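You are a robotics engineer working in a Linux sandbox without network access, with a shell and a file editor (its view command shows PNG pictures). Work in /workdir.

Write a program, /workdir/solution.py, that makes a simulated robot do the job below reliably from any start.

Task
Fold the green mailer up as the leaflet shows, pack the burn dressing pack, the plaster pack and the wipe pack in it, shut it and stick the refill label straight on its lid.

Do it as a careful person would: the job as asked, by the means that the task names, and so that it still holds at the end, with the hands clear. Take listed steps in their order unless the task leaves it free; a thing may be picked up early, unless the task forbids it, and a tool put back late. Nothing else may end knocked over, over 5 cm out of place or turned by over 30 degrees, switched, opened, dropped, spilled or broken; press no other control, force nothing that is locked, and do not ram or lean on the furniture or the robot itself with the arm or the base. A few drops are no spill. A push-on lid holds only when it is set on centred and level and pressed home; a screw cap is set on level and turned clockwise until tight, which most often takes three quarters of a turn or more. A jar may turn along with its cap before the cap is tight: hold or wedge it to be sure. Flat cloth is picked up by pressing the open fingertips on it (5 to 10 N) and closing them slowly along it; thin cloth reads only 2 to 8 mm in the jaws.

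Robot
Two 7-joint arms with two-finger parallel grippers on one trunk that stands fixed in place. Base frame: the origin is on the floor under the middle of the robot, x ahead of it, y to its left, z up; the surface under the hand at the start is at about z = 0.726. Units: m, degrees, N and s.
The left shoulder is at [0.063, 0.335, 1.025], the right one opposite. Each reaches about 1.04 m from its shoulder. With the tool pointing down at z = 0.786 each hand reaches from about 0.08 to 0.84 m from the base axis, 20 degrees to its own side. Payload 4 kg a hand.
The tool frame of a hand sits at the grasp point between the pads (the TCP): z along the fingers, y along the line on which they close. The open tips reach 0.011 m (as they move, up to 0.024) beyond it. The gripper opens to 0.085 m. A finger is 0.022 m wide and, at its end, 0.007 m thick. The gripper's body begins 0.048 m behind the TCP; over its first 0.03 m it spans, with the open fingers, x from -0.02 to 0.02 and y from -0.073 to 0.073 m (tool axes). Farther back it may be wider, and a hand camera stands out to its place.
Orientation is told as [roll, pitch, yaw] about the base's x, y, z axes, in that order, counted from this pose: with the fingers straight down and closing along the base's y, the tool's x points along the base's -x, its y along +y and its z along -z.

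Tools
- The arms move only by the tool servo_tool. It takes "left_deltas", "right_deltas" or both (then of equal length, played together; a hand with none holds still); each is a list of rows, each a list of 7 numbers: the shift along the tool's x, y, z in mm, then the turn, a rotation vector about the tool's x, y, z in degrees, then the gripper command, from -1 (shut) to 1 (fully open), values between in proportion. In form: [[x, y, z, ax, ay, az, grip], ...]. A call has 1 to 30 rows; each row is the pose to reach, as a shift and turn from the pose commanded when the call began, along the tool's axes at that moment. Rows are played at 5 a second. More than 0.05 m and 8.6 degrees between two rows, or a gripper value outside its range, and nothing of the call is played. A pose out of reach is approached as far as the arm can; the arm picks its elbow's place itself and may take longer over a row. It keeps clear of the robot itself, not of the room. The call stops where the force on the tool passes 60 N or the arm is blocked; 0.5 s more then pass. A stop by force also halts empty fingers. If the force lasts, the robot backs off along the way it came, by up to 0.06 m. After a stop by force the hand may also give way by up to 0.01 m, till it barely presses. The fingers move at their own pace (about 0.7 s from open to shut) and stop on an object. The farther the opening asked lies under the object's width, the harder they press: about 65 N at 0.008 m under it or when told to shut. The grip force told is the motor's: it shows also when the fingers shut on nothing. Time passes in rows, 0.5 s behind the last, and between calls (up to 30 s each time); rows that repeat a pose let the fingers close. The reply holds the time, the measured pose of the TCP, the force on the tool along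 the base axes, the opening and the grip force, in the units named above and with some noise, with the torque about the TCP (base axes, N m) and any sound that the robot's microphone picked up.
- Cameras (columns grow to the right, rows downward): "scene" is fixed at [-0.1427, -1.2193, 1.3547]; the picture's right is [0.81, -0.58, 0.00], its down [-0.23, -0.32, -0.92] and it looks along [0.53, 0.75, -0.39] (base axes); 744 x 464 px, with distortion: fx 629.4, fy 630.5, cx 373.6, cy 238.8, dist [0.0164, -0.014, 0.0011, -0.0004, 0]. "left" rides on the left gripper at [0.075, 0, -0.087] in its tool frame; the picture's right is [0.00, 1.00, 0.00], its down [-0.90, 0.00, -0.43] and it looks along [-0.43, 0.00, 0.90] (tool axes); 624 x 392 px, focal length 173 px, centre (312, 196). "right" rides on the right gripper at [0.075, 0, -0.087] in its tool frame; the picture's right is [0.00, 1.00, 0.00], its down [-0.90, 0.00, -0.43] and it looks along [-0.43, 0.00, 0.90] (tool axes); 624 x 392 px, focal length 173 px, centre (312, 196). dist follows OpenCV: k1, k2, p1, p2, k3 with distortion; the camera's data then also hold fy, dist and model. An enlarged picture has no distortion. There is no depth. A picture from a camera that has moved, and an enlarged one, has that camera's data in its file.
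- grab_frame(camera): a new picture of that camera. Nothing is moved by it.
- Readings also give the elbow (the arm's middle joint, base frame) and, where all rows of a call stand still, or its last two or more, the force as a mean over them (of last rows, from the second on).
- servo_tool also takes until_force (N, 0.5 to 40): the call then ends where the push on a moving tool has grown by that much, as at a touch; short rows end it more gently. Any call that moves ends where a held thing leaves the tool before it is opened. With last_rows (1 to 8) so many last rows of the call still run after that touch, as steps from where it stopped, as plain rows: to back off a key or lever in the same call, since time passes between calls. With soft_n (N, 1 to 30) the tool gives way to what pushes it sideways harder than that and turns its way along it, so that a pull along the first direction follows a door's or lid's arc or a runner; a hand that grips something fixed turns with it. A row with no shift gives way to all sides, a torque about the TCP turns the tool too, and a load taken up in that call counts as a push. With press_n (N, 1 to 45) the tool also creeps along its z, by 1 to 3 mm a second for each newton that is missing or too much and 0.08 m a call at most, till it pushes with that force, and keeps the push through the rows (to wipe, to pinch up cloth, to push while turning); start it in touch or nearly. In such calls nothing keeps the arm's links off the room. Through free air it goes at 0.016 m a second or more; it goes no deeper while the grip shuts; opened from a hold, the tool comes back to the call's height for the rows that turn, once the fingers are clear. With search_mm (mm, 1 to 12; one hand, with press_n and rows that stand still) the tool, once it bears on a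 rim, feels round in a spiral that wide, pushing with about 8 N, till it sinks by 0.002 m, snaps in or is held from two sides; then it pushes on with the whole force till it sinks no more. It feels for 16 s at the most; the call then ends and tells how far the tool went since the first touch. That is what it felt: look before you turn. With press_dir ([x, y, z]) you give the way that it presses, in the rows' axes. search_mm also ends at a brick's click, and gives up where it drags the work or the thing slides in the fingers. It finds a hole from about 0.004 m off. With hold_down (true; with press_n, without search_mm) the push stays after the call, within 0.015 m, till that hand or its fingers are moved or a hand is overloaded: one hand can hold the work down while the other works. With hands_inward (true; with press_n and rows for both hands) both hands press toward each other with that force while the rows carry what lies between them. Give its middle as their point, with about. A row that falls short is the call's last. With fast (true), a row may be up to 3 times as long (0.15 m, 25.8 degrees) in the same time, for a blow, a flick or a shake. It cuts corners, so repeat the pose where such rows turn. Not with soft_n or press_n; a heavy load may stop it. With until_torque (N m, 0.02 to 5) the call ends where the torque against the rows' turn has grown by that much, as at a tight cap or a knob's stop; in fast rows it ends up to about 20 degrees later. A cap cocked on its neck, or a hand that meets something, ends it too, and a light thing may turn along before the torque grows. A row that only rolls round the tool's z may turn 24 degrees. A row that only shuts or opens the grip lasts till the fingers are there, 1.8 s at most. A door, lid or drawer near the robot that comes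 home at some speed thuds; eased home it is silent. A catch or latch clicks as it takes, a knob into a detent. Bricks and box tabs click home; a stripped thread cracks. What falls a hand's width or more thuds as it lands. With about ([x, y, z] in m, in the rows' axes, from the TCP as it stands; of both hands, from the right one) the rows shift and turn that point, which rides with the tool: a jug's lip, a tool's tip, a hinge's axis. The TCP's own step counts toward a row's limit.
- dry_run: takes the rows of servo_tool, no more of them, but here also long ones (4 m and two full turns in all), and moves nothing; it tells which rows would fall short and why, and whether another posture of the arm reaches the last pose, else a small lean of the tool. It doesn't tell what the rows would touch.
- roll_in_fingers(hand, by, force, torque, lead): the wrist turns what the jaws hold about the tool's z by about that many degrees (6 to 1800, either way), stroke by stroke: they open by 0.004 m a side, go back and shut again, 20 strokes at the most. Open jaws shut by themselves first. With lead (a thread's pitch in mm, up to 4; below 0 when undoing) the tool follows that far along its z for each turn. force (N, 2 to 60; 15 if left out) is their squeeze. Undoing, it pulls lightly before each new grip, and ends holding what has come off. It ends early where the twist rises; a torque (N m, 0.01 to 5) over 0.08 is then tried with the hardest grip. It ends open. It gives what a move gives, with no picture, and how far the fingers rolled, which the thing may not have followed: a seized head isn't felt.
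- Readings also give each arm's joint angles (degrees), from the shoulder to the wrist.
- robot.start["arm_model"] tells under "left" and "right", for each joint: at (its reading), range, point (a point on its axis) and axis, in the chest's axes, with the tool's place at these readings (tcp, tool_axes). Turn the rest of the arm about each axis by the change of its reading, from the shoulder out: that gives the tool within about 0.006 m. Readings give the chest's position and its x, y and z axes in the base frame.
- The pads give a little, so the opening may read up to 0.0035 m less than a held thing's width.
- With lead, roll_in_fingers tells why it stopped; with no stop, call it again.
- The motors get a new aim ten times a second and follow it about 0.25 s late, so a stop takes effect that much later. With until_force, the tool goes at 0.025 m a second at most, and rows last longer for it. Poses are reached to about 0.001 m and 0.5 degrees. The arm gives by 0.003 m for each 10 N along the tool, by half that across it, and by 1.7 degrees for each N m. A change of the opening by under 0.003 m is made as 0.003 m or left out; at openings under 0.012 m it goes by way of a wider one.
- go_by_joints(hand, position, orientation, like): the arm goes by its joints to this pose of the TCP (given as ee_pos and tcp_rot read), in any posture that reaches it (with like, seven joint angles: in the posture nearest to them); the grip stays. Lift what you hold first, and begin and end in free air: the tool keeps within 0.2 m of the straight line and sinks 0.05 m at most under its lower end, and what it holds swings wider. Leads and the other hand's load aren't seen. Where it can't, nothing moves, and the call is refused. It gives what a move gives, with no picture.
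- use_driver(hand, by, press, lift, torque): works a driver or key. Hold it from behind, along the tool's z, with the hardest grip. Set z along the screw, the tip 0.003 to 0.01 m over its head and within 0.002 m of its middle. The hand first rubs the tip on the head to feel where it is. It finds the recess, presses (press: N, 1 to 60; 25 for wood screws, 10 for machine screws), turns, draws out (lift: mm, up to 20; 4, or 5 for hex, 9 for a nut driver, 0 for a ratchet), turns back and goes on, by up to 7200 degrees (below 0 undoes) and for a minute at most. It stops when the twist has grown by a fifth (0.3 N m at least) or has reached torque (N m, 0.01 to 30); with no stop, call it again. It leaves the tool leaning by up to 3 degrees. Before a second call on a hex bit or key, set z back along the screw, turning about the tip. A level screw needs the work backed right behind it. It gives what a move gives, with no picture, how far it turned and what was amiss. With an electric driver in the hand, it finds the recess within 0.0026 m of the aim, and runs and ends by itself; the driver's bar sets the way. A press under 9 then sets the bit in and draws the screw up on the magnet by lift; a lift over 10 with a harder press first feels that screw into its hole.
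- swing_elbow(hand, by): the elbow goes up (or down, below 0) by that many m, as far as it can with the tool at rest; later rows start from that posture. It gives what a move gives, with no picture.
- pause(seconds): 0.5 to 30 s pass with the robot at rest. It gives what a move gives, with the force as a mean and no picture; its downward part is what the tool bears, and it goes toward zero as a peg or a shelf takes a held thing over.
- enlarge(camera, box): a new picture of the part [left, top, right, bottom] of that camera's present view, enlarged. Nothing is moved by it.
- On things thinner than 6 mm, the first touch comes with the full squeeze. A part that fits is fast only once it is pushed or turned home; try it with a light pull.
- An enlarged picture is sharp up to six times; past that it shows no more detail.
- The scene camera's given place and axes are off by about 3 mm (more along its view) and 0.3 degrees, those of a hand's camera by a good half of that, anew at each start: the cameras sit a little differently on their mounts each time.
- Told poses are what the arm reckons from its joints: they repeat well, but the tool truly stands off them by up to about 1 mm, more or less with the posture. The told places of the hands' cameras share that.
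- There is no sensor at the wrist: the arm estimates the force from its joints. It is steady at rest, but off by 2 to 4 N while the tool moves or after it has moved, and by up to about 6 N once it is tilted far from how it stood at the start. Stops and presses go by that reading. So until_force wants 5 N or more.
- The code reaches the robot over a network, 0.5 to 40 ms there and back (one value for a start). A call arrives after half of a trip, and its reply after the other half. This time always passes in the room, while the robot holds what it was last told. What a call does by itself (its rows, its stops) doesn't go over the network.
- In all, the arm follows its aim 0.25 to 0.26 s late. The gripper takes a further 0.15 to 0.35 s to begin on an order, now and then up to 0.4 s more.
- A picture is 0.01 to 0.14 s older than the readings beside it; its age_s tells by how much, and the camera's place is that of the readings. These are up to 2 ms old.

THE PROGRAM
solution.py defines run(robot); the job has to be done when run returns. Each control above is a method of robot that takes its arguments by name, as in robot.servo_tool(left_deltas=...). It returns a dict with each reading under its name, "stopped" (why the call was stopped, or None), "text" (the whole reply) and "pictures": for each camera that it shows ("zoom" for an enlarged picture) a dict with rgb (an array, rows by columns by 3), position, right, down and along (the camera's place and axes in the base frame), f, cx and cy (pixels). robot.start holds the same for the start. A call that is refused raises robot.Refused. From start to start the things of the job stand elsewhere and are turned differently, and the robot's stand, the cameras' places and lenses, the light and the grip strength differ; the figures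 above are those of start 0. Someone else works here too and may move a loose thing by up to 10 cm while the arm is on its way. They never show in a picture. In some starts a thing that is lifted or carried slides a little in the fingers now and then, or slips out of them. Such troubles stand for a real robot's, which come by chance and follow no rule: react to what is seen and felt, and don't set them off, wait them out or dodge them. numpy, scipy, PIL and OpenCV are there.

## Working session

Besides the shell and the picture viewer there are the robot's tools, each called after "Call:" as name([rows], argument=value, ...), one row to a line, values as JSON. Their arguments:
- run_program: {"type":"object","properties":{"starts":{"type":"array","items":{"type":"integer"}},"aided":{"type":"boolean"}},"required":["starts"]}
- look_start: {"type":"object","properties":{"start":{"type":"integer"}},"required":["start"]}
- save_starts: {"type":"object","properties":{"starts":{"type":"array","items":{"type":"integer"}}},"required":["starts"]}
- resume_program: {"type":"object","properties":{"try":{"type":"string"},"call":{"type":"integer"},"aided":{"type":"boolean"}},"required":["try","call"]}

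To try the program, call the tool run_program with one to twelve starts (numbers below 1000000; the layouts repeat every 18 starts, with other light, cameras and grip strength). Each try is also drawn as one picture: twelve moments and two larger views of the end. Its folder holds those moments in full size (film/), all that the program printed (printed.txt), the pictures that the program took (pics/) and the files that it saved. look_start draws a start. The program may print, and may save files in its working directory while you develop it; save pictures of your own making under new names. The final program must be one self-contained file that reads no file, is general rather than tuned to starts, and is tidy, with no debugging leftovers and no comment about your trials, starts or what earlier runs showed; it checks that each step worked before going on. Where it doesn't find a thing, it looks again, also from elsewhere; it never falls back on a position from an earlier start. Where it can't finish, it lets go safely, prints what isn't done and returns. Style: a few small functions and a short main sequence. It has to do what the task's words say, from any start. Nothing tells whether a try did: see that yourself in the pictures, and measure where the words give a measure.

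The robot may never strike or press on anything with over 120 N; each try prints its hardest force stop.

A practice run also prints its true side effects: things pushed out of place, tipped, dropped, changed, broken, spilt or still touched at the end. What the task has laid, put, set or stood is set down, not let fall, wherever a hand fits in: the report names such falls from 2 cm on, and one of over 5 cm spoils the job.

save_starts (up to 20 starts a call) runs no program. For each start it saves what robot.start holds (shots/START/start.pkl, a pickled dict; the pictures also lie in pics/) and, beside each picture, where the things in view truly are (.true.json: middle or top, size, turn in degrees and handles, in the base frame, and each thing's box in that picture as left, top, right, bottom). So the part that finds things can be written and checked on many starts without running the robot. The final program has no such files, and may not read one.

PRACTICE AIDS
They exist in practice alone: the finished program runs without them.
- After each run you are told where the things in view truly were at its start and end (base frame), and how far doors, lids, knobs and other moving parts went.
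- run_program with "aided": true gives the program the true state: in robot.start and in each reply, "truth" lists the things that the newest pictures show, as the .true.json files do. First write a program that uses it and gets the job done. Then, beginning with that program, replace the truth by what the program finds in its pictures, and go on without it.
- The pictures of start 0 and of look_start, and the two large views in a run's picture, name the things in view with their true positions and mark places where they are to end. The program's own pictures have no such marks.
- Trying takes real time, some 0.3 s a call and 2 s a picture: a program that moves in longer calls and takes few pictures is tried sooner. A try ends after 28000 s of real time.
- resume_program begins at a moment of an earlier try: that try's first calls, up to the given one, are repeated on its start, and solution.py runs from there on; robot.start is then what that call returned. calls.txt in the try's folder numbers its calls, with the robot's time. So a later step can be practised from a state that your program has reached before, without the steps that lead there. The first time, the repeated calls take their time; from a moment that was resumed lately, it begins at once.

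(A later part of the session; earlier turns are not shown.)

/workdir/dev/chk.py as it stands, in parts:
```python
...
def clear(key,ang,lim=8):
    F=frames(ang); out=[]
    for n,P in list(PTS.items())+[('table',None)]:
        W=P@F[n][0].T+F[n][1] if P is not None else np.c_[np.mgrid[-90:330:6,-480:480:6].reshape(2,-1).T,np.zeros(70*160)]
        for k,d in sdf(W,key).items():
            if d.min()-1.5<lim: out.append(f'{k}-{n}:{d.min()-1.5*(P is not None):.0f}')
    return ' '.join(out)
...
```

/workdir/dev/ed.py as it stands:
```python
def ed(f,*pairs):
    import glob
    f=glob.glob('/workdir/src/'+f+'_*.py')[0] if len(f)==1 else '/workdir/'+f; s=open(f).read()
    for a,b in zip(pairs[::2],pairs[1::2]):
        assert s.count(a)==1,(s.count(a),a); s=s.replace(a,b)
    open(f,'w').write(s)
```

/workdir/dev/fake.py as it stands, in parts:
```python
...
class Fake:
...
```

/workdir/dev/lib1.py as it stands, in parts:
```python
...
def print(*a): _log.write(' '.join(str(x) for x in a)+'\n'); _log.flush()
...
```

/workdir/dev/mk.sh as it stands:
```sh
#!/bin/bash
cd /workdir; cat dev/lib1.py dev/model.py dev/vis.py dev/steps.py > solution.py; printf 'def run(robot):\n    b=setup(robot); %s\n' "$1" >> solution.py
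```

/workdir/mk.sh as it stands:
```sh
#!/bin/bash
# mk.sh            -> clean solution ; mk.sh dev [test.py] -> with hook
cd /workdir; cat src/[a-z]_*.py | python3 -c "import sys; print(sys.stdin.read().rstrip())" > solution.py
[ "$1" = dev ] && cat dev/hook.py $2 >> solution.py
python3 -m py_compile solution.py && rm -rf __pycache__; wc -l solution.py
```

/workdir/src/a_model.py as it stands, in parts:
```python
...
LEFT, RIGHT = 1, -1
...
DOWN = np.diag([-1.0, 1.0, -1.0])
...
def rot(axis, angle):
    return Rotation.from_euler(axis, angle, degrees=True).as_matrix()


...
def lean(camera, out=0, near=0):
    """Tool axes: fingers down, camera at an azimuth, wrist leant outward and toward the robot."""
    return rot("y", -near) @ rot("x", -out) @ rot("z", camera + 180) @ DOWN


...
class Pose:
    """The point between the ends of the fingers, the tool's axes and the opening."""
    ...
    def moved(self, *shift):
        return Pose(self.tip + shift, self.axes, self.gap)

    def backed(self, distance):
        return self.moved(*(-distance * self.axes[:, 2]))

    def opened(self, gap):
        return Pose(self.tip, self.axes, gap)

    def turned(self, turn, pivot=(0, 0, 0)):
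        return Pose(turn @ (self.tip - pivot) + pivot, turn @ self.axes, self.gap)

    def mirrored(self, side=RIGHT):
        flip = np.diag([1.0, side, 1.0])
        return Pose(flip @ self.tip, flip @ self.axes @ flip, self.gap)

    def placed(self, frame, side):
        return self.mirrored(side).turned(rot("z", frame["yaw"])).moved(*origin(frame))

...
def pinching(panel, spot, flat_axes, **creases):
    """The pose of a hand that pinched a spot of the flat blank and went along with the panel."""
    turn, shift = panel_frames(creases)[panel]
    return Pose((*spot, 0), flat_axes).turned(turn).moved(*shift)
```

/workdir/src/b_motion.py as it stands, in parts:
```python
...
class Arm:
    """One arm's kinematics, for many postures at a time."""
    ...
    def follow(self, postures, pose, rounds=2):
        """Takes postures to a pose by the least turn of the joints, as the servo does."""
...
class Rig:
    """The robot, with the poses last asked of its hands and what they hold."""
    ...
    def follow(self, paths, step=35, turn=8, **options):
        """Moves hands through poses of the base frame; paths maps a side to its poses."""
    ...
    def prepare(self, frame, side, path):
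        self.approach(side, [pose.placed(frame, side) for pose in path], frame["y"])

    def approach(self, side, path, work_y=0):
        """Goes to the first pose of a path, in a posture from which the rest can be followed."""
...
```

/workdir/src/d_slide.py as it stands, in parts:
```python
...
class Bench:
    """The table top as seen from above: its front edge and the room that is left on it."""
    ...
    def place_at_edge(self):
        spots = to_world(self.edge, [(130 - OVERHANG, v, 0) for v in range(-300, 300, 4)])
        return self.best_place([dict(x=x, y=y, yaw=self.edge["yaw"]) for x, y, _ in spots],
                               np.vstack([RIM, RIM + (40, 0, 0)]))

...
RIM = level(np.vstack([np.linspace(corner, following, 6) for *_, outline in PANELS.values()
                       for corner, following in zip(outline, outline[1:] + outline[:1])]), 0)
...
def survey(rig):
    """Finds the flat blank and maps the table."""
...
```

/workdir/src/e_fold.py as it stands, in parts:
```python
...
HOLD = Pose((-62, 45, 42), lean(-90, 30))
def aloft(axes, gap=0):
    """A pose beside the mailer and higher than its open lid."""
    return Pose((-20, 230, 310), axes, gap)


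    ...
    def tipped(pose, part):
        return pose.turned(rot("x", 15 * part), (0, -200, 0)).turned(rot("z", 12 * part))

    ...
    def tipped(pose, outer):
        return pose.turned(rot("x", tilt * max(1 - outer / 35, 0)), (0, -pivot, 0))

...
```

```bash
cd /workdir && cat dev/steps.py
```

```text
def cage(b):
    Ll=lambda d,z:([67+d,164+d,z],lean(-90),0); Rr=lambda d,z:([-67-d,164+d,z],lean(-90),0)
    act(b,1,[Ll(12,100),Ll(12,10),Ll(12,-0.5)],[Rr(12,100),Rr(12,10),Rr(12,-0.5)])
    act(b,1,[Ll(0,-0.5)],[Rr(0,-0.5)],v=6)
    b.frame([533,60,b.o[2]],-2)
    act(b,1,[Ll(0,-0.5),Ll(0,-0.5),Ll(6,0),Ll(6,30)],[Rr(0,-0.5),Rr(0,-0.5),Rr(6,0),Rr(6,30)],v=10); b.rep('caged'); reframe(b)
def low(R): return 11*abs(R[2,0])+4*abs(R[2,1])
def hold(b,s,u,v,R,n=35,h=90):
    z=3+low(R)
    act(b,s,[([u,v,z+h],R,0),([u,v,z+10],),([u,v,z+1],)])
    act(b,s,[([u,v,z+1],)]*6,press_n=n,hold_down=True,press_dir=[float(x) for x in -(R if s>0 else MIR@R@MIR)[2]])
def unhold(b,s,z=100):
    h=H[s<0]; p=b.tip(h)[0]*[1,s,1]
    act(b,s,[(p+[0,0,50],)]*3,v=20); b.sync([h]); act(b,s,[([p[0],p[1]+20,z],)])
def front(b,s=-1):
    Rf=lean(0,0,35)
    act(b,s,[([-155,30,40],Rf,0),([-155,30,-25],)],[([50,50,90],lean(-90,30),0)])
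    hold(b,-s,50,50,lean(-90,30),h=30); b.rep('holding')
    E=lambda a,d:(A([-62-68*cd(a),30,68*sd(a)])+d*Rf[:,2]-11*Rf[:,0],Rf,0)
    P=lambda a:push('front',(-119,30),{'front':a},lean(0,0,np.interp(a,[60,110],[35,15])))
    act(b,s,[E(-4,18)]+[E(a,18-a/8) for a in range(0,56,5)]+[P(a) for a in range(62,157,7)]+[P(157)],v=8); b.rep('front'); joints(b,s); b.wait(10)
    act(b,s,[P(a) for a in range(150,60,-10)]+[([-130,60,110],)],v=12)
    act(b,s,[([-30,220,150],lean(-90,45))]); unhold(b,-s); b.rep('front done',C3); reframe(b)
HOLD=([-62,45,42],lean(-90,30),0)
def grab(b,s,key,gap=45,back=55):
    p=A(key[0],float); R=key[1]
    act(b,s,[(p-back*R[:,2],R,gap)]); act(b,s,[(p,R,gap)],v=15); act(b,s,[(p,R,0)]*3); b.rep('grabbed')
def letgo(b,s,gap=40,back=55):
    p,R,_=b.tip(H[s<0]); k=[(p,R,gap)]*3; k2=[(p-back*R[:,2],R,gap)]
    for x in (k,k2): b.go(*((x,None) if s>0 else (None,x)),v=20)
def grip(panel,uv,ang,R0_):
    "pose fixed to a panel; R0_ is the orientation with the blank flat"
    Rp,t=frames(ang)[panel]; return (Rp@A([*uv,0])+t,Rp@R0_,0)
def shifted(k,d): return (A(k[0])+d,k[1],k[2])
def home(b,s,z=1.0):
    h=H[s<0]; b.last=b.r.go_by_joints(hand=h,position=[0.45,0.33*s,z],orientation=[0,0,180],like=[5,15,0,90,0,75,-5]); b.p[h]=A([450,330.*s,z*1000]); b.R[h]=rpy(0,0,180)
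def joints(b,s): print('   q',np.round(b.last[H[s<0]+'_joint angles']).astype(int).tolist(),b.last[H[s<0]+'_elbow'])
def back(b,s=-1,roll=15,yaw=22,du=70):
    grab(b,-s,HOLD)
    G=lambda a:grip('back',(104,126),{'back':a},rot('y',90)@lean(-90,56))
    def shown(k,f,fy): return shifted(turned(turned(k,(0,-200,0),(1,0,0),roll*f),(0,0,0),(0,0,1),yaw*fy),[du*(1-fy),0,0])
    act(b,s,None,mirror([shown(mirror([HOLD])[0],1,1)]),w=3); b.rep('rolled',C3)
    grab(b,s,shown(G(0),1,1),gap=35,back=50); joints(b,s)
    letgo(b,-s); act(b,-s,[([-60,230,130],lean(-90,35),0)])
    K=lambda a:shown(G(a),np.clip(1-a/55,0,1),np.clip(1.4-a/70,0,1))
    for aa in ((10,20,30,40,50,60,70,80,90),(100,110,120,130,137)):
        act(b,s,[K(a) for a in aa],w=5); b.rep(f'back{aa[-1]}',C3); joints(b,s)
    b.wait(8); act(b,s,[K(a) for a in (120,110,100,90,80)],w=5); letgo(b,s); b.rep('back done',C3); reframe(b)
    act(b,s,[([40,230,150],lean(-90,40),0)]); home(b,s)
def fear(e): return push('fearL',(-98,140),{'front':90,'fearL':e},lean(np.interp(e,[0,165],[-90,-90]),np.interp(e,[0,165],[10,0]),0))
def bear(e): return push('bearL',(82,140),{'back':np.interp(e,[0,30,90,165],[76,84,76,68]),'bearL':e},lean(np.interp(e,[0,30,140],[0,0,80]),np.interp(e,[0,55,165],[45,45,5]),np.interp(e,[0,50,165],[-10,3,20])))
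def ears(b,s,t=6):
    act(b,s,[shifted(fear(0),[-25,0,70]),shifted(fear(0),[-25,0,0])]); joints(b,s)
    act(b,s,[fear(e) for e in range(0,166,15)],v=12); b.rep('fear',C3); joints(b,s); b.wait(t)
    act(b,s,[fear(e) for e in (150,120,90,70)]+[shifted(fear(70),[0,10,70])],v=15)
    act(b,s,[shifted(bear(0),[0,70,50]),shifted(bear(0),[25,45,10]),shifted(bear(0),[25,0,0])]); b.rep('behind',C3); joints(b,s)
    act(b,s,[bear(e) for e in range(0,91,15)],v=12); b.rep('bear90',C3); joints(b,s)
    act(b,s,[bear(e) for e in range(105,166,15)],v=12); b.rep('bear',C3); joints(b,s); b.snap(); b.wait(t)
    act(b,s,[bear(e) for e in (150,120,90,70)]+[shifted(bear(70),[-20,60,60])],v=15); b.rep('ears done',C3); b.snap()
def face(panel,uv,ang,side=-1.5):
    Rp,t=frames(ang)[panel]; return Rp@A([*uv,side])+t
def chain(al,be): return {'outerL':al,'topL':be/2,'innerL':be/2}
SU=-12
def vlean(L,fwd=15): return rot('x',-L)@lean(0,0,fwd)
def jaw(v,z,L,gap):
    "by the outer fingertip"
    R=vlean(L); return (A([SU,v,z])+R[:,1]*gap/2,R,gap)
def carry(al,phi): return grip('innerL',(SU,222),chain(al,phi-al),vlean(90))
def side(b,s,pivot=200,roll=12):
    act(b,s,[([SU,260,150],vlean(60),40)],[turned(HOLD,(0,pivot,0),(-1,0,0),roll)]); b.rep('rolled',C3)
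    up=lambda k,f:turned(k,(0,-pivot,0),(1,0,0),roll*f)
    grab(b,s,up(carry(0,0),1),gap=40,back=35); joints(b,s)
    fs=(.25,.5,.75,1)
    act(b,s,[up(carry(35*f,40*f),1-f) for f in fs],[turned(HOLD,(0,pivot,0),(-1,0,0),roll*(1-f)) for f in fs],w=5)
    act(b,s,[carry(a,min(a+5,95)) for a in (45,55,65,75,85,92,98)],w=5); b.rep('a98',C3); b.snap(); b.wait(4)
    act(b,s,[carry(a,a) for a in (85,75,65,58)],w=5); letgo(b,s,40,40); b.rep('rest',C3)
    act(b,s,[jaw(240,70,65,64),jaw(240,20,66,64)]); joints(b,s)
    act(b,s,[jaw(190,22,66,64),jaw(150,36,66,64),jaw(125,37,66,64)],v=12); b.rep('touch',C3); b.snap()
    for kk in (((101,37,62,64),(100,36,45,64)),((100,35,35,60),(100,34,25,52)),((100,33,18,43),(100,32,12,34)),((100,30,5,21),(100,28,0,10))):
        act(b,s,[jaw(*k) for k in kk],v=5,w=3); b.rep(f'L{kk[-1][2]}',C3); b.snap()
    act(b,s,[jaw(98.5,28,0,7)]*4); b.rep('squeezed',C3)
    letgo(b,s,40,70); b.rep('released',C3); b.snap()
def nudge(b,s,t=10):
    R=lean(-60,50,0); P=lambda a:push('back',(190,95),{'back':a},R)
    act(b,s,[shifted(P(55),[-30,90,0]),shifted(P(55),[0,70,0]),P(55)]); act(b,s,[P(a) for a in (65,75,85,95)],v=12); b.rep('nudged',C3); b.wait(t)
    act(b,s,[P(a) for a in (85,75,65)]+[shifted(P(65),[0,80,10])],v=12); b.rep('after',C3)

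PAIRS=[((u,v*m),(-67,-164*m))[::d] for u,v in ((67,164),(248,95)) for m in (1,-1) for d in (1,-1)]
def wrap(a): return (a+180)%360-180
def slide(b,path):
    z=b.o[2]; b.frame([0,0,z],0); i=0
    while i<len(path)-1:
        def span(pair):
            d=A(pair[0])-pair[1]; off=[abs(wrap(np.degrees(np.arctan2(d[1],d[0]))+p[2]-90)) for p in path[i:]]+[999]; n=int(np.argmax(A(off)>52)); return n,-max(off[:n]+[0])-15*(abs(d[0])>200)
        pair=max(PAIRS,key=span); n=span(pair)[0]; print('pair',pair,i,n,len(path))
        def key(h,p,d,zz):
            c=A(pair[h],float); c+=np.sign(c)*d; flip=180*(abs(wrap(path[i+n//2][2]))>90)
            return ([*(A(p[:2])+rot('z',p[2])[:2,:2]@c),zz],lean(p[2]+flip+(-90,90)[h]),0)
        both_=lambda ks,**kw:b.go(*[[key(h,*k) for k in ks] for h in (0,1)],**kw)
        both_([(path[i],11,110),(path[i],11,10),(path[i],11,-.5)]); both_([(path[i],0,-.5)],v=6)
        e=path[i+n-1]; both_([(p,0,-.5) for p in path[i:i+n]]+[(e,0,-.5),(e,6,0),(e,6,30)],v=14); joints(b,1); joints(b,-1); both_([(e,6,110)]); i+=n-1
        b.frame([*e[:2],z],e[2]); b.rep('slid',C3); b.frame([0,0,z],0)
    reframe(b)
def survey(b):
    V=[View(b.r.start['pictures'][h]) for h in H]; z=b.o[2]; st,q=find_blank(V,z); e=find_edge(V,z); return plan_slide(st,e,find_room(V,z,e,st))
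def jump(b,s,key,like):
    h=H[s<0]; p,R,g=key if s>0 else mirror([key])[0]; R=b.B@R; P=b.o+b.B@A(p,float)-R[:,2]*reach(b.g[h])
    b.last=b.r.go_by_joints(hand=h,position=(P/1000).tolist(),orientation=Rot.from_matrix(R@R0).as_euler('xyz',degrees=True).tolist(),like=like); b.p[h]=P; b.R[h]=R
def back(b,s=-1,roll=15,yaw=22,du=70,top=150):
    grab(b,-s,HOLD)
    G=lambda a,e=0:grip('bearL',(104,126),{'back':a,'bearL':e},rot('y',90)@lean(-90,56))
    def shown(k,f,fy): return shifted(turned(turned(k,(0,-200,0),(1,0,0),roll*f),(0,0,0),(0,0,1),yaw*fy),[du*(1-fy),0,0])
    act(b,s,None,mirror([shown(mirror([HOLD])[0],1,1)]),w=3); b.rep('rolled',C3)
    k=shown(G(0),1,1); jump(b,s,shifted(k,-k[1][:,2]*60+[0,0,60]),[-2,70,10,65,105,-99,-133]); joints(b,s)
    grab(b,s,k,gap=35,back=50); joints(b,s)
    letgo(b,-s); act(b,-s,[([-60,230,130],lean(-90,35),0)])
    K=lambda a,e=0:shown(G(a,e),np.clip(1-a/55,0,1),np.clip(1.4-a/70,0,1))
    for aa in ((10,20,30,40,50,60,70,80,90),(100,110,120,130,137),(144,top)):
        act(b,s,[K(a,np.interp(a,[120,150],[0,-35])) for a in aa],w=5); b.rep(f'back{aa[-1]}',C3); joints(b,s)
    b.snap(); b.wait(10); act(b,s,[K(a,e) for a,e in ((140,-20),(130,0),(120,10),(110,5),(100,0),(92,0))],w=5); letgo(b,s); b.rep('back done',C3); reframe(b)
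    act(b,s,[([40,230,150],lean(-90,40),0)]); joints(b,s); home(b,s)
def bear(e): return push('bearL',(82,140),{'back':np.interp(e,[0,30,90,165],[88,92,86,80]),'bearL':e},lean(np.interp(e,[0,30,140],[0,0,80]),np.interp(e,[0,55,165],[45,45,5]),np.interp(e,[0,50,165],[-10,5,24])))
def ears(b,s,t=2):
    act(b,s,[shifted(fear(0),[-25,0,70]),shifted(fear(0),[-25,0,0])]); joints(b,s)
    act(b,s,[fear(e) for e in range(0,166,15)],v=12); b.rep('fear',C3); joints(b,s); b.wait(t)
    act(b,s,[fear(e) for e in (150,120,90,70)]+[shifted(fear(70),[0,10,70])],v=15)
    act(b,s,[shifted(bear(0),[0,70,50]),shifted(bear(0),[35,45,10]),shifted(bear(0),[35,0,0])]); b.rep('behind',C3); joints(b,s)
    act(b,s,[bear(e) for e in range(0,91,15)],v=12); b.rep('bear90',C3); joints(b,s)
    act(b,s,[bear(e) for e in range(105,166,15)],v=12); b.rep('bear',C3); joints(b,s); b.snap(); b.wait(t)
    act(b,s,[bear(e) for e in (150,120,90,70)]+[shifted(bear(70),[-20,60,60])],v=15); b.rep('ears done',C3); b.snap()
def nudge(b,s):
    R=lean(-90,50)
    act(b,s,[([20,230,260],R,0),([150,140,250],),([150,60,195],)]); joints(b,s); act(b,s,[([45,60,203],)],v=10); b.rep('nudged',C3)
    act(b,s,[([75,60,203],)],v=4); act(b,s,[([75,140,250],),([0,230,230],)]); b.rep('after',C3)
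def raise_side(b,s,pivot=200,roll=12):
    act(b,s,[([SU,260,150],vlean(60),40)],[turned(HOLD,(0,pivot,0),(-1,0,0),roll)]); b.rep('rolled',C3)
    up=lambda k,f:turned(k,(0,-pivot,0),(1,0,0),roll*f)
    grab(b,s,up(carry(0,0),1),gap=40,back=35); joints(b,s)
    fs=(.25,.5,.75,1)
    act(b,s,[up(carry(35*f,40*f),1-f) for f in fs],[turned(HOLD,(0,pivot,0),(-1,0,0),roll*(1-f)) for f in fs],w=5)
    act(b,s,[carry(a,min(a+5,95)) for a in (45,55,65,75,85,92,96)],w=5); b.rep('a98',C3); b.wait(4)
    act(b,s,[carry(a,a) for a in (85,75,65,58)],w=5); letgo(b,s,40,40); b.rep('rest',C3)
def roll_in(b,s):
    act(b,s,[jaw(240,110,65,64),jaw(240,20,66,64)]); joints(b,s)
    act(b,s,[jaw(190,22,66,64),jaw(150,36,66,64),jaw(125,37,66,64)],v=12); b.rep('touch',C3)
    for kk in (((101,37,62,64),(100,36,45,64)),((100,35,35,60),(100,34,25,52)),((100,33,18,43),(100,32,12,34)),((100,30,5,21),(100,28,0,10))):
        act(b,s,[jaw(*k) for k in kk],v=5,w=3); b.rep(f'L{kk[-1][2]}',C3)
    act(b,s,[jaw(98.5,28,0,7)]*4); b.rep('squeezed',C3)
    letgo(b,s,40,70); b.rep('released',C3); b.snap()
def roll_in(b,s):
    act(b,s,[jaw(240,110,65,64),jaw(240,20,66,64)]); joints(b,s)
    act(b,s,[jaw(190,22,66,64),jaw(150,36,66,64),jaw(125,37,66,64)],v=12); b.rep('touch',C3)
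    for kk in (((101,37,62,64),(100,36,45,64),(100,35,35,60),(100,32,25,52)),((100,28,18,45),(100,22,12,40)),((100,17,5,36),(100,14,0,32)),((100,13,0,22),),((100,12,0,10),)):
        act(b,s,[jaw(*k) for k in kk],v=5,w=3); b.rep(f'L{kk[-1][2]}',C3); print(b.last[H[s<0]+'_grasp_force'])
    act(b,s,[jaw(98.5,12,0,7)]*4); b.rep('squeezed',C3)
    letgo(b,s,40,70); b.rep('released',C3); b.snap()
def roll_in(b,s):
    act(b,s,[jaw(245,110,65,64),jaw(245,75,66,64),jaw(210,34,66,64)]); joints(b,s)
    act(b,s,[jaw(150,36,66,64),jaw(125,37,66,64)],v=12); b.rep('touch',C3)
    act(b,s,[jaw(*k) for k in ((101,37,62,64),(100,36,45,64),(100,35,35,60),(100,32,25,52),(100,28,18,45),(100,22,12,40),(100,17,5,36),(100,15,0,32),(100,15,0,22),(100,15,0,10))],v=6,w=4)
    act(b,s,[jaw(98.5,15,0,7)]*4); b.rep('squeezed',C3); print(b.last['text'][-300:])
    letgo(b,s,30,80); b.rep('released',C3); b.snap()
def shove(b,s,x,y,yaw=0):
    act(b,s,[shifted(HOLD,[0,0,1])]); b.frame([x,y,b.o[2]],yaw); act(b,s,[shifted(HOLD,[0,0,1]),HOLD],v=15,w=3); b.rep('shoved',C3)
def second(b):
    letgo(b,1); act(b,1,[([-60,230,150],lean(-90,30),0)]); reframe(b)
    act(b,-1,[shifted(HOLD,[0,50,100])]); grab(b,-1,HOLD); shove(b,-1,580,-40)
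    ears(b,1); raise_side(b,1,100,18); roll_in(b,1); act(b,1,[([-20,200,200],lean(0,20))]); shove(b,-1,560,0); letgo(b,-1); b.rep('done',C3); home(b,1); home(b,-1); b.rep('home',C3)
UP=[5,45,0,90,0,45,0]
def raise_side(b,s,pivot=200,roll=12):
    up=lambda k,f:turned(k,(0,-pivot,0),(1,0,0),roll*f)
    act(b,s,[([SU,260,190],vlean(50),40)]); k=up(carry(0,0),1); jump(b,s,shifted(k,-45*k[1][:,2]),[-15,65,-10,100,-75,60,80]); joints(b,s)
    act(b,s,None,[turned(HOLD,(0,pivot,0),(-1,0,0),roll)],w=4); b.rep('rolled',C3)
    grab(b,s,k,gap=40,back=35); joints(b,s)
    fs=(.25,.5,.75,1)
    act(b,s,[up(carry(35*f,40*f),1-f) for f in fs],[turned(HOLD,(0,pivot,0),(-1,0,0),roll*(1-f)) for f in fs],w=5)
    act(b,s,[carry(a,min(a+5,95)) for a in (45,55,65,75,85,92,96)],w=5); b.rep('a98',C3); joints(b,s); b.wait(4)
    act(b,s,[carry(a,a) for a in (85,75,65,58)],w=5); letgo(b,s,40,40); b.rep('rest',C3)
def second(b):
    letgo(b,1); act(b,1,[([-60,230,150],lean(-90,30),0)],[([-40,150,150],)]); reframe(b)
    jump(b,-1,shifted(HOLD,[0,50,100]),UP); grab(b,-1,HOLD); shove(b,-1,580,-40)
    ears(b,1); raise_side(b,1,100,18); roll_in(b,1); act(b,1,[([-40,150,200],)]); shove(b,-1,560,0); letgo(b,-1); b.rep('done',C3); home(b,1); home(b,-1); b.rep('home',C3)
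def seat(b,s):
    R=lean(-90,0,10)
    act(b,s,[([-20,130,170],R,0),([-10,95,85],)]); act(b,s,[([-10,95,66],)]*2,v=4); b.rep('seated',C3); act(b,s,[([-10,95,90],),([-40,200,200],)]); b.rep('after',C3)
def pack(b,i,name):
    t=b.truth(C3)[name]; p=b.B.T@(A(t['centre'])*1000-b.o); w=t['size'][1]*1000
    yaw=t['yaw']-np.degrees(np.arctan2(b.B[1,0],b.B[0,0])); cam=(-yaw)%180-180
    R=lambda c:rot('z',c+180)@lean(-180,0,8); at=lambda z,g:([p[0],-p[1],z],R(cam),g)
    act(b,-1,[at(130,72),at(35,72)]); act(b,-1,[at(7.5,72)],v=10); act(b,-1,[at(7.5,w+4),at(7.5,w-2.5),at(7.5,w-2.5)]); b.rep('grip'); print(b.last['right_grasp_force'])
    g=w-2.5; to=lambda u,v,z,g=g:([u,v,z],R(-180),g); z=6.5+16*i
    act(b,-1,[at(100,g),to(-40,200,100),to(-40,0,85),to(0,0,80)],v=25); joints(b,-1); act(b,-1,[to(0,0,z+10),to(0,0,z)],v=10); b.rep('down',C3)
    act(b,-1,[to(0,0,z,66)]*2); act(b,-1,[to(0,0,80,66),to(-40,0,100,66),to(-40,200,130,66)],v=25); t=b.truth(C3).get(name); print(t)
def wings(b):
    G=lambda w,l,g=0:grip('wingL',(212,124),{'back':90,'lid':l,'wingL':w},rot('y',90)@lean(-90,15))[:2]+(g,)
    two=lambda ks,**kw:act(b,1,ks,ks,**kw)
    two([shifted(G(0,0,40),[-30,70,60]),shifted(G(0,0,40),[0,15,50])]); two([G(0,0,40)],v=12); two([G(0,0)]*3); b.rep('wings held',C3); b.snap((0,0,120))
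    two([G(w,0) for w in range(10,95,7)]); b.rep('wings',C3); b.snap((0,0,120)); joints(b,1)
    two([G(np.interp(l,[25,50],[94,90]),l) for l in range(5,51,5)]); b.rep('tilted',C3); b.snap((0,0,120)); joints(b,1); b.wait(6)
    k=G(90,50,25); two([k]*3); two([shifted(k,-50*k[1][:,2]),([-80,200,220],lean(0,20,20))],v=20); b.rep('let go',C3); b.snap((0,0,120))
def tuck(b):
    an=lambda l,t=0:{'back':90,'lid':l,'tuck':t}
    P=lambda l,u=190:push('lid',(u,30),an(l),lean(0,20,0))
    T=lambda l,t,g=0:grip('tuck',(272,68),an(l,t),rot('y',90)@lean(90,90))[:2]+(g,)
    jump(b,1,([0,150,260],lean(0,20,0),0),UP); jump(b,-1,shifted(T(45,0),[0,90,0]),[-15,65,-10,100,-75,70,0]); joints(b,-1)
    act(b,1,[([70,30,230],lean(0,20,0),0),P(25),P(35),P(45)],v=20); b.rep('stop',C3)
    grab(b,-1,T(45,0),gap=60,back=40); b.snap((0,0,100))
    ks=[(45,t) for t in range(10,111,10)]; act(b,1,[P(l) for l,t in ks],[T(*k) for k in ks]); b.rep('rolled',C3); joints(b,-1); b.snap((0,0,100))
    for ks in ([(l,110) for l in (50,55,58)],[(l,109) for l in (61,64,67)]):
        act(b,1,[P(l) for l,t in ks],[T(*k) for k in ks]); b.rep('in',C3); joints(b,-1)
    b.snap((0,0,100)); k=T(67,107,9); act(b,-1,[k]*3); act(b,-1,[shifted(k,[0,30,0])],v=8); act(b,-1,[shifted(k,[0,100,50])]); b.rep('off',C3)
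    for ll in ((72,78,84),(88,),(91,),(95,)):
        act(b,1,[P(l) for l in ll],v=5); b.rep('shut',C3)
    act(b,1,[shifted(P(90),[0,0,100])]); b.wait(5); b.rep('end',C3); home(b,-1); b.snap((0,0,100))
    act(b,1,[([200,-120,150],lean(0,0,55))]); b.r.grab_frame(camera='left')
def leaf(b):
    act(b,1,[([b.tip('left')[0][0],b.tip('left')[0][1],250],)]); b.frame([0,0,b.o[2]],0); y=b.T['green mailer']['centre'][1]*1000
    act(b,-1,[([740,130-y,110],lean(0,0,60))]); b.r.grab_frame(camera='right'); b.r.enlarge(camera='right',box=[156,60,468,256]); home(b,-1)
def label(b,az=40):
    t=b.T['refill label']; b.frame(A(t['centre'])*1000,t['yaw']+90)
    def K(u,z,g,tilt=10): return ([u,0,z],rot('y',tilt)@rot('z',-az)@lean(-90,0,90),g)
    k=K(-34,0,24); jump(b,-1,shifted(k,[-60,50,60]),[60,60,20,100,-60,-40,-30]); joints(b,-1)
    act(b,-1,[K(-70,-2,24)]); act(b,-1,[K(-34,-2,24),k],v=8); b.snap((0,0,0),4); act(b,-1,[K(-34,0,0)]*4)
    def rp(n): b.rep(n); print(b.truth(C3).get('refill label')); b.snap((-40,0,20),4)
    rp('grip'); print(b.last['right_finger_gap'])
    act(b,-1,[K(-34,15,0)],v=4); rp('up15'); act(b,-1,[K(-34,50,0)],v=4); rp('up50'); act(b,-1,[K(-130,70,0,0)],v=10); rp('away'); act(b,-1,[K(-130,70,0,35)],v=10); rp('tilt')
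    act(b,-1,[K(-130,70,40,0)]*4); rp('open')
    act(b,-1,[K(-130,70,40,40)]*4); rp('open tilt')
```

View /workdir/start0/pics/000_scene.png

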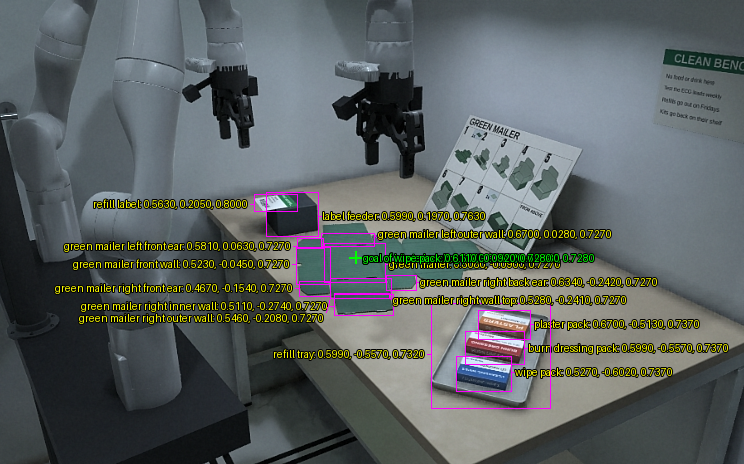

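```bash
cd /workdir && nproc && ./mk.sh && time (seq 0 17 | xargs -P 8 -n 1 python3 dev/fake.py | sort -n); python3 - <<'P'
import pickle
s=pickle.load(open('/workdir/shots/0/start.pkl','rb'))
print(s['arm_model']['left'])
P
```

```text
2
1064 solution.py
0 [(501, -129), (531, -129), (537, -124), (520, -216), (620, -28)] 488.0 fold_wings/r:1,q4,w278,l973
1 [(521, 7), (551, 7), (600, 0), (600, -36), (620, 0)] 644.0 
2 [(520, -80), (550, -80), (583, -72), (520, -168), (620, 0)] 512.0 raise_side1/l:-2,q6,w359,l813
3 [(499, -27), (529, -27), (600, -20), (545, -116), (620, 0)] 572.0 put_in0/r:0,q6,w456,l950
4 [(502, -121), (532, -121), (537, -124), (520, -216), (620, -28)] 516.0 fold_wings/r:1,q4,w277,l973
5 [(506, -19), (536, -19), (600, 0), (563, -96), (620, 0)] 592.0 
6 [(506, -2), (536, -2), (600, 0), (598, -52), (620, 0)] 604.0 
7 [(500, 2), (530, 2), (600, 0), (600, -36), (620, 0)] 644.0 
8 [(519, 98), (549, 98), (600, 0), (600, -24), (620, 0)] 632.0 fold_wings/l:3,q6,w581,l967
9 [(496, -44), (526, -44), (600, -28), (537, -124), (620, 0)] 552.0 fold_wings/l:3,q6,w582,l967 fold_wings/r:3,q6,w559,l973
10 [(509, -57), (539, -57), (586, -68), (520, -164), (620, 0)] 546.5200000000004 raise_side1/l:-1,q6,w359,l813
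11 [(514, 0), (544, 0), (600, 0), (570, -88), (620, 0)] 596.0 
12 [(530, 1), (560, 1), (600, 0), (600, -28), (620, 0)] 688.0 
13 [(501, 81), (531, 81), (583, 72), (600, -8), (620, 0)] 688.0 
14 [(489, 182), (519, 182), (576, 80), (600, 0), (620, 0)] 764.0 put_in2/r:-18,q4,w745,l931
15 [(500, -1), (530, -1), (600, 0), (598, -52), (620, 0)] 652.0 
16 [(480, -8), (510, -8), (600, -12), (556, -104), (620, 0)] 556.0 
17 [(492, -41), (522, -41), (600, -24), (541, -120), (620, 0)] 564.0 
{'at': [31.03, 23.34, -23.66, 80.07, 9.33, 78.5, 125.2], 'range': [[-175.0, 175.0], [-126.0, 126.0], [-175.0, 175.0], [2.0, 145.0], [-175.0, 175.0], [-117.0, 117.0], [-175.0, 175.0]], 'point': [[0.06, 0.33, -0.1284], [0.0628, 0.3346, 0.0], [0.1375, 0.2971, 0.1932], [0.2039, 0.2503, 0.3873], [0.3165, 0.0796, 0.3468], [0.3762, -0.0054, 0.3257], [0.3761, -0.0055, 0.1583]], 'axis': [[0.0, 0.0, -1.0], [0.5155, 0.8569, 0.0], [0.3395, -0.2043, 0.9182], [0.7879, 0.5949, -0.159], [0.5646, -0.801, -0.1992], [0.8174, 0.5761, -0.0001], [0.0, -0.0003, -1.0]], 'slides': [False, False, False, False, False, False, False], 'tcp': [0.3761, -0.0055, 0.0162], 'tool_axes': [[-1.0, 0.0004, 0.0], [0.0004, 1.0, -0.0003], [0.0, -0.0003, -1.0]]}
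real	0m59.621s
user	1m55.128s
sys	0m2.580s
```

```bash
cd /workdir && ls runs | tail -3; d=$(ls -d runs/*/ | sort -V | tail -1); ls $d; tail -32 $d/log.txt | cut -c1-250; ls -la src; diff <(sed '/DEV HOOK/,$d' $d/solution.py) solution.py | head -40
```

```text
043_start12
044_start12
045_start12
calls.txt
film
film.png
log.txt
pics
pics.pkl
printed.txt
solution.py
state.pkl
46 hold_front/pinch:344 t109 L[-63,44,42]F[-1,0,4]g2.8/65 box[549,-1,4,0] F=90
47 prepare/approach:333 t124 R[-22,-231,309]F[1,-1,2]g0.0/56 q[8,45,48,72,115,-116,-56] box[549,-1,4,0] 
48 f/fold_back:739 t128 R[85,-196,153]F[0,-1,1]g45.5/0 q[-14,92,-39,9,153,-118,-162] box[549,0,4,0]  >> right hand out of reach, approached as far as the arm can: row 12 (row 12: joint 6 at its end (1 is at the shoulder); short by 0.019 m and 7.0 deg
Traceback (most recent call last):
  File "solution.py", line 1140, in run
    try: (globals().get("test") or _run)(spy)
         ~~~~~~~~~~~~~~~~~~~~~~~~~~~~~~~^^^^^
  File "solution.py", line 1064, in run
    step(rig, bench, box, *arguments)
    ~~~~^^^^^^^^^^^^^^^^^^^^^^^^^^^^^
  File "solution.py", line 1133, in f
    log("==", name, "after call", spy.n); pickle.dump((name, spy.n, bench.__dict__, dict(box), rig.table_z), open("state.pkl", "ab")); return step(rig, bench, box, *a)
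                                                                                                                                              ~~~~^^^^^^^^^^^^^^^^^^^^^
  File "solution.py", line 739, in fold_back
    rig.move(box, {RIGHT: come})
    ~~~~~~~~^^^^^^^^^^^^^^^^^^^^
  File "solution.py", line 303, in move
    self.follow({side: [pose.placed(frame, side) for pose in path]
    ~~~~~~~~~~~^^^^^^^^^^^^^^^^^^^^^^^^^^^^^^^^^^^^^^^^^^^^^^^^^^^
  File "solution.py", line 298, in follow
    done = self.play({side: rows[side][:30] for side in rows}, **options)
  File "solution.py", line 288, in play
    check(not short or np.linalg.norm(self.aim[side].tip - poses[-1].tip) < 10,
    ~~~~~^^^^^^^^^^^^^^^^^^^^^^^^^^^^^^^^^^^^^^^^^^^^^^^^^^^^^^^^^^^^^^^^^^^^^^
  File "solution.py", line 27, in check
    raise Trouble(complaint)
<run_path>.Trouble: a pose is out of reach

total 72
drwxr-xr-x 2 agent agent 4096 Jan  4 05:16 .
drwxr-xr-x 8 agent agent 4096 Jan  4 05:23 ..
-rw-r--r-- 1 agent agent 6342 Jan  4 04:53 a_model.py
-rw-r--r-- 1 agent agent 9584 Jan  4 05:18 b_motion.py
-rw-r--r-- 1 agent agent 7216 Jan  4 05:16 c_vision.py
-rw-r--r-- 1 agent agent 7689 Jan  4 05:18 d_slide.py
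-rw-r--r-- 1 agent agent 9436 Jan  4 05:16 e_fold.py
-rw-r--r-- 1 agent agent 3517 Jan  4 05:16 f_packs.py
-rw-r--r-- 1 agent agent 2873 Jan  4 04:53 g_lid.py
-rw-r--r-- 1 agent agent 1000 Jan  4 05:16 h_label.py
-rw-r--r-- 1 agent agent  888 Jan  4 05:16 z_main.py
1065,1066d1064
< 
< 
```

```bash
cd /workdir && cat > dev/marg.py <<'P'
"""best rehearsal margins of one step over box places: marg.py step arg x,y,yaw ..."""
import sys; sys.argv_=sys.argv; sys.path.insert(0,'/workdir/dev')
import fake as F
from fake import np,itertools,vec,wrap
REC=[]
_re=F.Arm.rehearse
def rehearse(self,rows,now,room):
    out=_re(self,rows,now,room); q=out[:1]; worst=(99,)
    for i,row in enumerate(rows):
        q,el,miss=self.follow(q,row); sp=np.minimum(q-self.limits[:,0],self.limits[:,1]-q)[0]
        c={f'q{k+1}':sp[k] for k in range(7)}; c.update(sing=abs(q[0,5]),elbow=room(el)[0]/4,str=q[0,3]-12,miss=99 if miss[0]<30 else -99)
        k=min(c,key=c.get); worst=min(worst,(round(c[k]),k,i))
    REC.append(f"{'LR'[self.side<0]}{worst[0]}:{worst[1]}@{worst[2]}/{len(rows)}"); return out
F.Arm.rehearse=rehearse
class B:
    def __init__(s,box): s.box=box
    def place_for_side(s,side): return {k:s.box[k] for k in('x','y','yaw')}
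    place_for_lid=lambda s:s.place_for_side(0)
def trial(step,args,x,y,yaw,width=600,**cr):
    r=F.Fake(12); rig=F.Rig(r); rig.width[1]=width; box=dict(x=x,y=y,z=726,yaw=yaw,front=78,back=85,lid=40); REC.clear()
    for s in (1,-1): rig.approach(s,[F.Pose((520,220*s,1076),F.lean(0,0,15))])
    REC.clear(); getattr(F,step)(rig,B(box),box,*args); return ' '.join(REC)
if __name__=='__main__':
    step=sys.argv[1]; args=[int(a) for a in sys.argv[2:] if ',' not in a]
    for p in sys.argv[2:]:
        if ',' in p: print(p,trial(step,args,*map(float,p.split(','))),flush=True)
P
python3 dev/marg.py fold_back 500,-130,-7,490 500,-130,7,490 550,0,4 530,0,-7 530,0,7 480,0,-7 480,0,7 520,100,0 490,180,-7 490,180,7
python3 - <<'P'
import sys; sys.path.insert(0,'/workdir/dev')
from fake import *
for i in range(18):
    r=Fake(i); rig=Rig(r); bench,box=survey(rig); p=bench.place_at_edge(); print(i,{k:round(v) for k,v in p.items()},end='; ')
P
```

```text
0 {'x': 501, 'y': -129, 'yaw': -6}; 1 {'x': 521, 'y': 7, 'yaw': -6}; 2 {'x': 520, 'y': -80, 'yaw': -5}; 3 {'x': 499, 'y': -27, 'yaw': -7}; 4 {'x': 502, 'y': -121, 'yaw': -6}; 5 {'x': 506, 'y': -19, 'yaw': 5}; 6 {'x': 506, 'y': -2, 'yaw': -1}; 7 {'x': 500, 'y': 2, 'yaw': 4}; 8 {'x': 519, 'y': 98, 'yaw': 4}; 9 {'x': 496, 'y': -44, 'yaw': 0}; 10 {'x': 509, 'y': -57, 'yaw': -3}; 11 {'x': 514, 'y': 0, 'yaw': -5}; 12 {'x': 530, 'y': 1, 'yaw': -2}; 13 {'x': 501, 'y': 81, 'yaw': 6}; 14 {'x': 489, 'y': 182, 'yaw': 4}; 15 {'x': 500, 'y': -1, 'yaw': -1}; 16 {'x': 480, 'y': -8, 'yaw': -5}; 17 {'x': 492, 'y': -41, 'yaw': 0}; Traceback (most recent call last):
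  File "/workdir/dev/marg.py", line 26, in <module>
    if ',' in p: print(p,trial(step,args,*map(float,p.split(','))),flush=True)
                         ~~~~~^^^^^^^^^^^^^^^^^^^^^^^^^^^^^^^^^^^^
  File "/workdir/dev/marg.py", line 21, in trial
    for s in (1,-1): rig.approach(s,[F.Pose((520,220*s,1076),F.lean(0,0,15))])
                     ~~~~~~~~~~~~^^^^^^^^^^^^^^^^^^^^^^^^^^^^^^^^^^^^^^^^^^^^^
  File "solution.py", line 333, in approach
    self.call("go_by_joints", hand=HANDS[side], position=(first.tcp() / 1000).tolist(),
    ~~~~~~~~~^^^^^^^^^^^^^^^^^^^^^^^^^^^^^^^^^^^^^^^^^^^^^^^^^^^^^^^^^^^^^^^^^^^^^^^^^^
              orientation=Rotation.from_matrix(first.axes @ DOWN).as_euler(
              ^^^^^^^^^^^^^^^^^^^^^^^^^^^^^^^^^^^^^^^^^^^^^^^^^^^^^^^^^^^^^
                  "xyz", degrees=True).tolist(), like=postures[0].tolist())
                  ^^^^^^^^^^^^^^^^^^^^^^^^^^^^^^^^^^^^^^^^^^^^^^^^^^^^^^^^^
  File "solution.py", line 248, in call
    self.reply = {**self.reply, **getattr(self.robot, control)(**arguments)}
                                  ~~~~~~~~~~~~~~~~~~~~~~~~~~~~^^^^^^^^^^^^^
  File "/workdir/dev/fake.py", line 31, in go_by_joints
    s.r[hand+'_joint angles']=like; s.set(hand,vec(*position)*1000,rot('xyz',orientation)@DOWN,s.r[hand+'_finger_gap']*1000); return dict(s.r)
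                                    ~~~~~^^^^^^^^^^^^^^^^^^^^^^^^^^^^^^^^^^^^^^^^^^^^^^^^^^^^^^^^^^^^^^^^^^^^^^^^^^^^^^^^^^^
  File "/workdir/dev/fake.py", line 19, in set
    ln=[x.lineno for x in inspect.stack(0) if x.filename=='solution.py' and x.function not in('call','play','follow','move','prepare','approach','pinch','release')][0]
       ~~~~~~~~~~~~~~~~~~~~~~~~~~~~~~~~~~~~~~~~~~~~~~~~~~~~~~~~~~~~~~~~~~~~~~~~~~~~~~~~~~~~~~~~~~~~~~~~~~~~~~~~~~~~~~~~~~~~~~~~~~~~~~~~~~~~~~~~~~~~~~~~~~~~~~~~~~~~~^^^
IndexError: list index out of range
```

```bash
cd /workdir && sed -i "s/'pinch','release')\]\[0\]/'pinch','release')][:1]/" dev/fake.py && python3 dev/marg.py fold_back 500,-130,-7,490 500,-130,7,490 550,0,4 530,0,-7 530,0,7 480,0,-7 480,0,7 520,100,0 490,180,-7 490,180,7
```

```text
500,-130,-7,490 L22:sing@15/16 R5:elbow@54/73
500,-130,7,490 L29:sing@15/16 R-99:miss@12/73
550,0,4 L24:sing@15/16 R-12:str@18/73
530,0,-7 L26:sing@15/16 R9:q6@12/73
530,0,7 L23:sing@15/16 R-30:q7@46/73
480,0,-7 L22:sing@15/16 R7:q6@12/73
480,0,7 L12:elbow@15/16 R10:elbow@54/73
520,100,0 L26:sing@15/16 R9:q6@11/73
490,180,-7 L23:elbow@13/16 R16:q6@12/73
490,180,7 L20:q4@14/16 R10:q6@11/73
```

```bash
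cd /workdir && cat > dev/opt1.py <<'P'
import sys; sys.path.insert(0,'/workdir/dev')
import marg as M
from fake import *
r=Fake(12); rig=Rig(r)
def margin(path,side,x,y,yaw,width=600):
    rig.width[1]=width; M.REC.clear(); rig.prepare(dict(x=x,y=y,z=726,yaw=yaw),side,path); return M.REC[-1]
def path(yaw0,yaw1,out,du0,du1):
    def on_ear(back, ear=0):
        pose = pinching("left_back_ear", (104, 126), rot("y", 90) @ lean(-90, out), back=back, left_back_ear=ear)
        part=max(1-back/55,0)
        return pose.turned(rot("x", 15 * part), (0, -200, 0)).turned(rot("z", np.interp(back,(0,90),(yaw0,yaw1)))).moved(np.interp(back,(0,90),(du0,du1)),0,0)
    come = [on_ear(0).opened(45).backed(60).moved(0, 0, 200), on_ear(0).opened(45).backed(60).moved(0, 0, 40)]
    fold = [on_ear(a, np.interp(a, (120, 150), (0, -35))) for a in range(0, 151, 10)]
    return come+fold
if __name__=='__main__':
  for p in eval(sys.argv[1]):
    print(p,*[margin(path(*p),-1,x,y,0) for x,y in ((500,-130),(530,-80),(540,0),(480,0),(520,100),(490,180))],flush=True)
P
python3 dev/opt1.py "[(y,0,o,0,30) for y in (-15,0,12,22,32) for o in (56,65,75)]"
```

```text
(-15, 0, 56, 0, 30) R-99:miss@0/43 R-99:miss@0/43 R-99:miss@0/43 R-99:miss@0/43 R-99:miss@0/43 R-99:miss@0/43
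(-15, 0, 65, 0, 30) R-99:miss@0/43 R-99:miss@0/43 R-99:miss@0/43 R-99:miss@0/43 R-99:miss@0/43 R-99:miss@0/43
(-15, 0, 75, 0, 30) R-99:miss@0/43 R-99:miss@0/43 R-99:miss@0/43 R-22:str@0/43 R-99:miss@0/43 R-8:str@15/43
(0, 0, 56, 0, 30) R-99:miss@0/43 R-99:miss@0/43 R-99:miss@0/43 R-31:str@9/43 R-99:miss@0/43 R-31:str@13/43
(0, 0, 65, 0, 30) R-11:q6@1/43 R-99:miss@0/43 R-99:miss@0/43 R8:elbow@36/43 R-7:str@8/43 R5:elbow@36/43
(0, 0, 75, 0, 30) R4:elbow@35/43 R6:q6@1/43 R16:elbow@36/43 R11:elbow@36/43 R25:q2@36/43 R20:q7@0/43
(12, 0, 56, 0, 30) R-14:q6@1/43 R-15:q6@1/43 R-3:q6@1/43 R4:sing@42/43 R20:elbow@12/43 R13:elbow@12/43
(12, 0, 65, 0, 30) R4:elbow@34/43 R7:elbow@36/43 R17:elbow@36/43 R10:elbow@36/43 R19:sing@36/43 R22:q7@1/43
(12, 0, 75, 0, 30) R8:q5@42/43 R12:q5@42/43 R20:q6@1/43 R22:q6@1/43 R28:q7@1/43 R31:q7@0/43
(22, 0, 56, 0, 30) R2:q6@1/43 R6:q6@1/43 R13:sing@42/43 R10:q6@1/43 R18:q6@1/43 R25:sing@42/43
(22, 0, 65, 0, 30) R8:q5@42/43 R13:q5@42/43 R19:q5@42/43 R21:q6@1/43 R29:sing@42/43 R26:sing@42/43
(22, 0, 75, 0, 30) R16:q6@1/43 R21:q6@1/43 R30:q6@1/43 R30:q6@1/43 R38:q7@0/43 R37:q4@5/43
(32, 0, 56, 0, 30) R8:q6@1/43 R13:q6@1/43 R19:sing@42/43 R17:q6@1/43 R26:q6@1/43 R32:sing@42/43
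(32, 0, 65, 0, 30) R15:q6@1/43 R20:q6@1/43 R28:q6@1/43 R29:q6@1/43 R32:sing@42/43 R33:q4@2/43
(32, 0, 75, 0, 30) R22:elbow@36/43 R28:q6@1/43 R36:q6@1/43 R27:q4@3/43 R27:q4@4/43 R20:q4@4/43
```

```bash
cd /workdir && python3 dev/opt1.py "[(26,y1,65,15,d) for y1 in (0,10) for d in (30,60)]"
```

```text
(26, 0, 65, 15, 30) R9:q6@1/43 R14:q6@1/43 R22:q6@1/43 R24:q6@1/43 R31:sing@42/43 R29:sing@42/43
(26, 0, 65, 15, 60) R10:q6@1/43 R14:q6@1/43 R22:q6@1/43 R24:q6@1/43 R32:q7@0/43 R30:sing@42/43
(26, 10, 65, 15, 30) R10:q6@1/43 R14:q6@1/43 R22:q6@1/43 R23:q6@1/43 R32:q4@36/43 R28:q4@36/43
(26, 10, 65, 15, 60) R9:q6@1/43 R14:q6@1/43 R22:q6@1/43 R23:sing@42/43 R27:sing@42/43 R33:q4@36/43
```

```bash
cd /workdir && python3 - <<'P'
import sys; sys.path.insert(0,'dev')
from ed import ed
ed('e','''    def tipped(pose, part):
        return pose.turned(rot("x", 15 * part), (0, -200, 0)).turned(rot("z", 12 * part))

    def on_ear(back, ear=0):
        pose = pinching("left_back_ear", (104, 126), rot("y", 90) @ lean(-90, 60),
                        back=back, left_back_ear=ear)
        return tipped(pose, max(1 - back / 55, 0)).moved(min(back / 3, 30), 0, 0)

    come = [aloft(lean(-90, 50, -10)), on_ear(0).opened(45).backed(60).moved(0, 0, 40)]
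''','''    def offered(pose, back):
        pose = pose.turned(rot("x", np.interp(back, (0, 55), (15, 0))), (0, -200, 0))
        turn = rot("z", box["yaw"] - np.interp(back, (0, 90), (OFFER_TURN, 0)))
        return pose.turned(turn).moved(np.interp(back, (0, 90), (15, 35)), 0, 0)

    def on_ear(back, ear=0):
        return offered(pinching("left_back_ear", (104, 126), rot("y", 90) @ lean(-90, 65),
                                back=back, left_back_ear=ear), back)

    come = [on_ear(0).opened(45).backed(60).moved(*shift) for shift in ((-80, 0, 200), (0, 0, 40))]
''','''[tipped(HOLD.mirrored(), 1).mirrored()]''','''[offered(HOLD.mirrored(), 0).mirrored()]''',
'''    box["x"] += 30
''','''    box.update(x=box["x"] + 35, yaw=0)
''')
ed('d','''OVERHANG = 36
''','''OVERHANG, OFFER_TURN = 36, 26
''','''np.vstack([RIM, RIM + (40, 0, 0)]))''','''np.vstack([RIM, RIM + (40, 0, 0), RIM @ rot("z", -OFFER_TURN / 2)]))''')
P
python3 - <<'P'
import sys; sys.path.insert(0,'/workdir/dev')
exec(open('/workdir/src/a_model.py').read())
p=Pose((100,0,0),DOWN).turned(rot('z',20)).placed(dict(x=0,y=0,z=0,yaw=0),RIGHT); print(p.tip)
P
```

```text
[ 93.96926208 -34.20201433   0.        ]
```

```bash
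cd /workdir && python3 - <<'P'
import sys; sys.path.insert(0,'dev')
from ed import ed
ed('e','''box["yaw"] - np.interp(back, (0, 90), (OFFER_TURN, 0)))''','''box["yaw"] + np.interp(back, (0, 90), (26, 0)))''','(15, 35)), 0, 0)','(5, 35)), 0, 0)')
ed('d','''OVERHANG, OFFER_TURN = 36, 26
''','''OVERHANG = 36
''','''np.vstack([RIM, RIM + (40, 0, 0), RIM @ rot("z", -OFFER_TURN / 2)]))''','''np.vstack([RIM, RIM + (40, 0, 0)]))''')
P
cat > dev/res.py <<'P'
"""res.py RUN 'step name part' -> writes dev/x1.py that resumes at that step; prints the call number"""
import sys,pickle,glob
d=sorted(glob.glob(f'/workdir/runs/{int(sys.argv[1]):03d}_*'))[int(sys.argv[3]) if len(sys.argv)>3 else 0]; f=open(d+'/state.pkl','rb')
while 1:
    s=pickle.load(f)
    if sys.argv[2] in s[0]: break
pickle.dump(s,open('/workdir/dev/state.pkl','wb'))
import base64,zlib
open('/workdir/dev/x1.py','w').write(f'''
import base64, zlib
_S = pickle.loads(zlib.decompress(base64.b64decode({base64.b64encode(zlib.compress(pickle.dumps(s)))!r})))
def survey(rig):
    spy.n = _S[1]; bench = Bench.__new__(Bench); bench.__dict__.update(_S[2]); rig.table_z = _S[4]; rig.width[LEFT] = bench.left_end
    return bench, dict(_S[3])
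STEPS = STEPS[[x[0] for x in STEPS].index(_S[0]):]
''')
print(d.split('/')[-1],s[0],'call',s[1])
P
./mk.sh dev
```

```text
1142 solution.py
```

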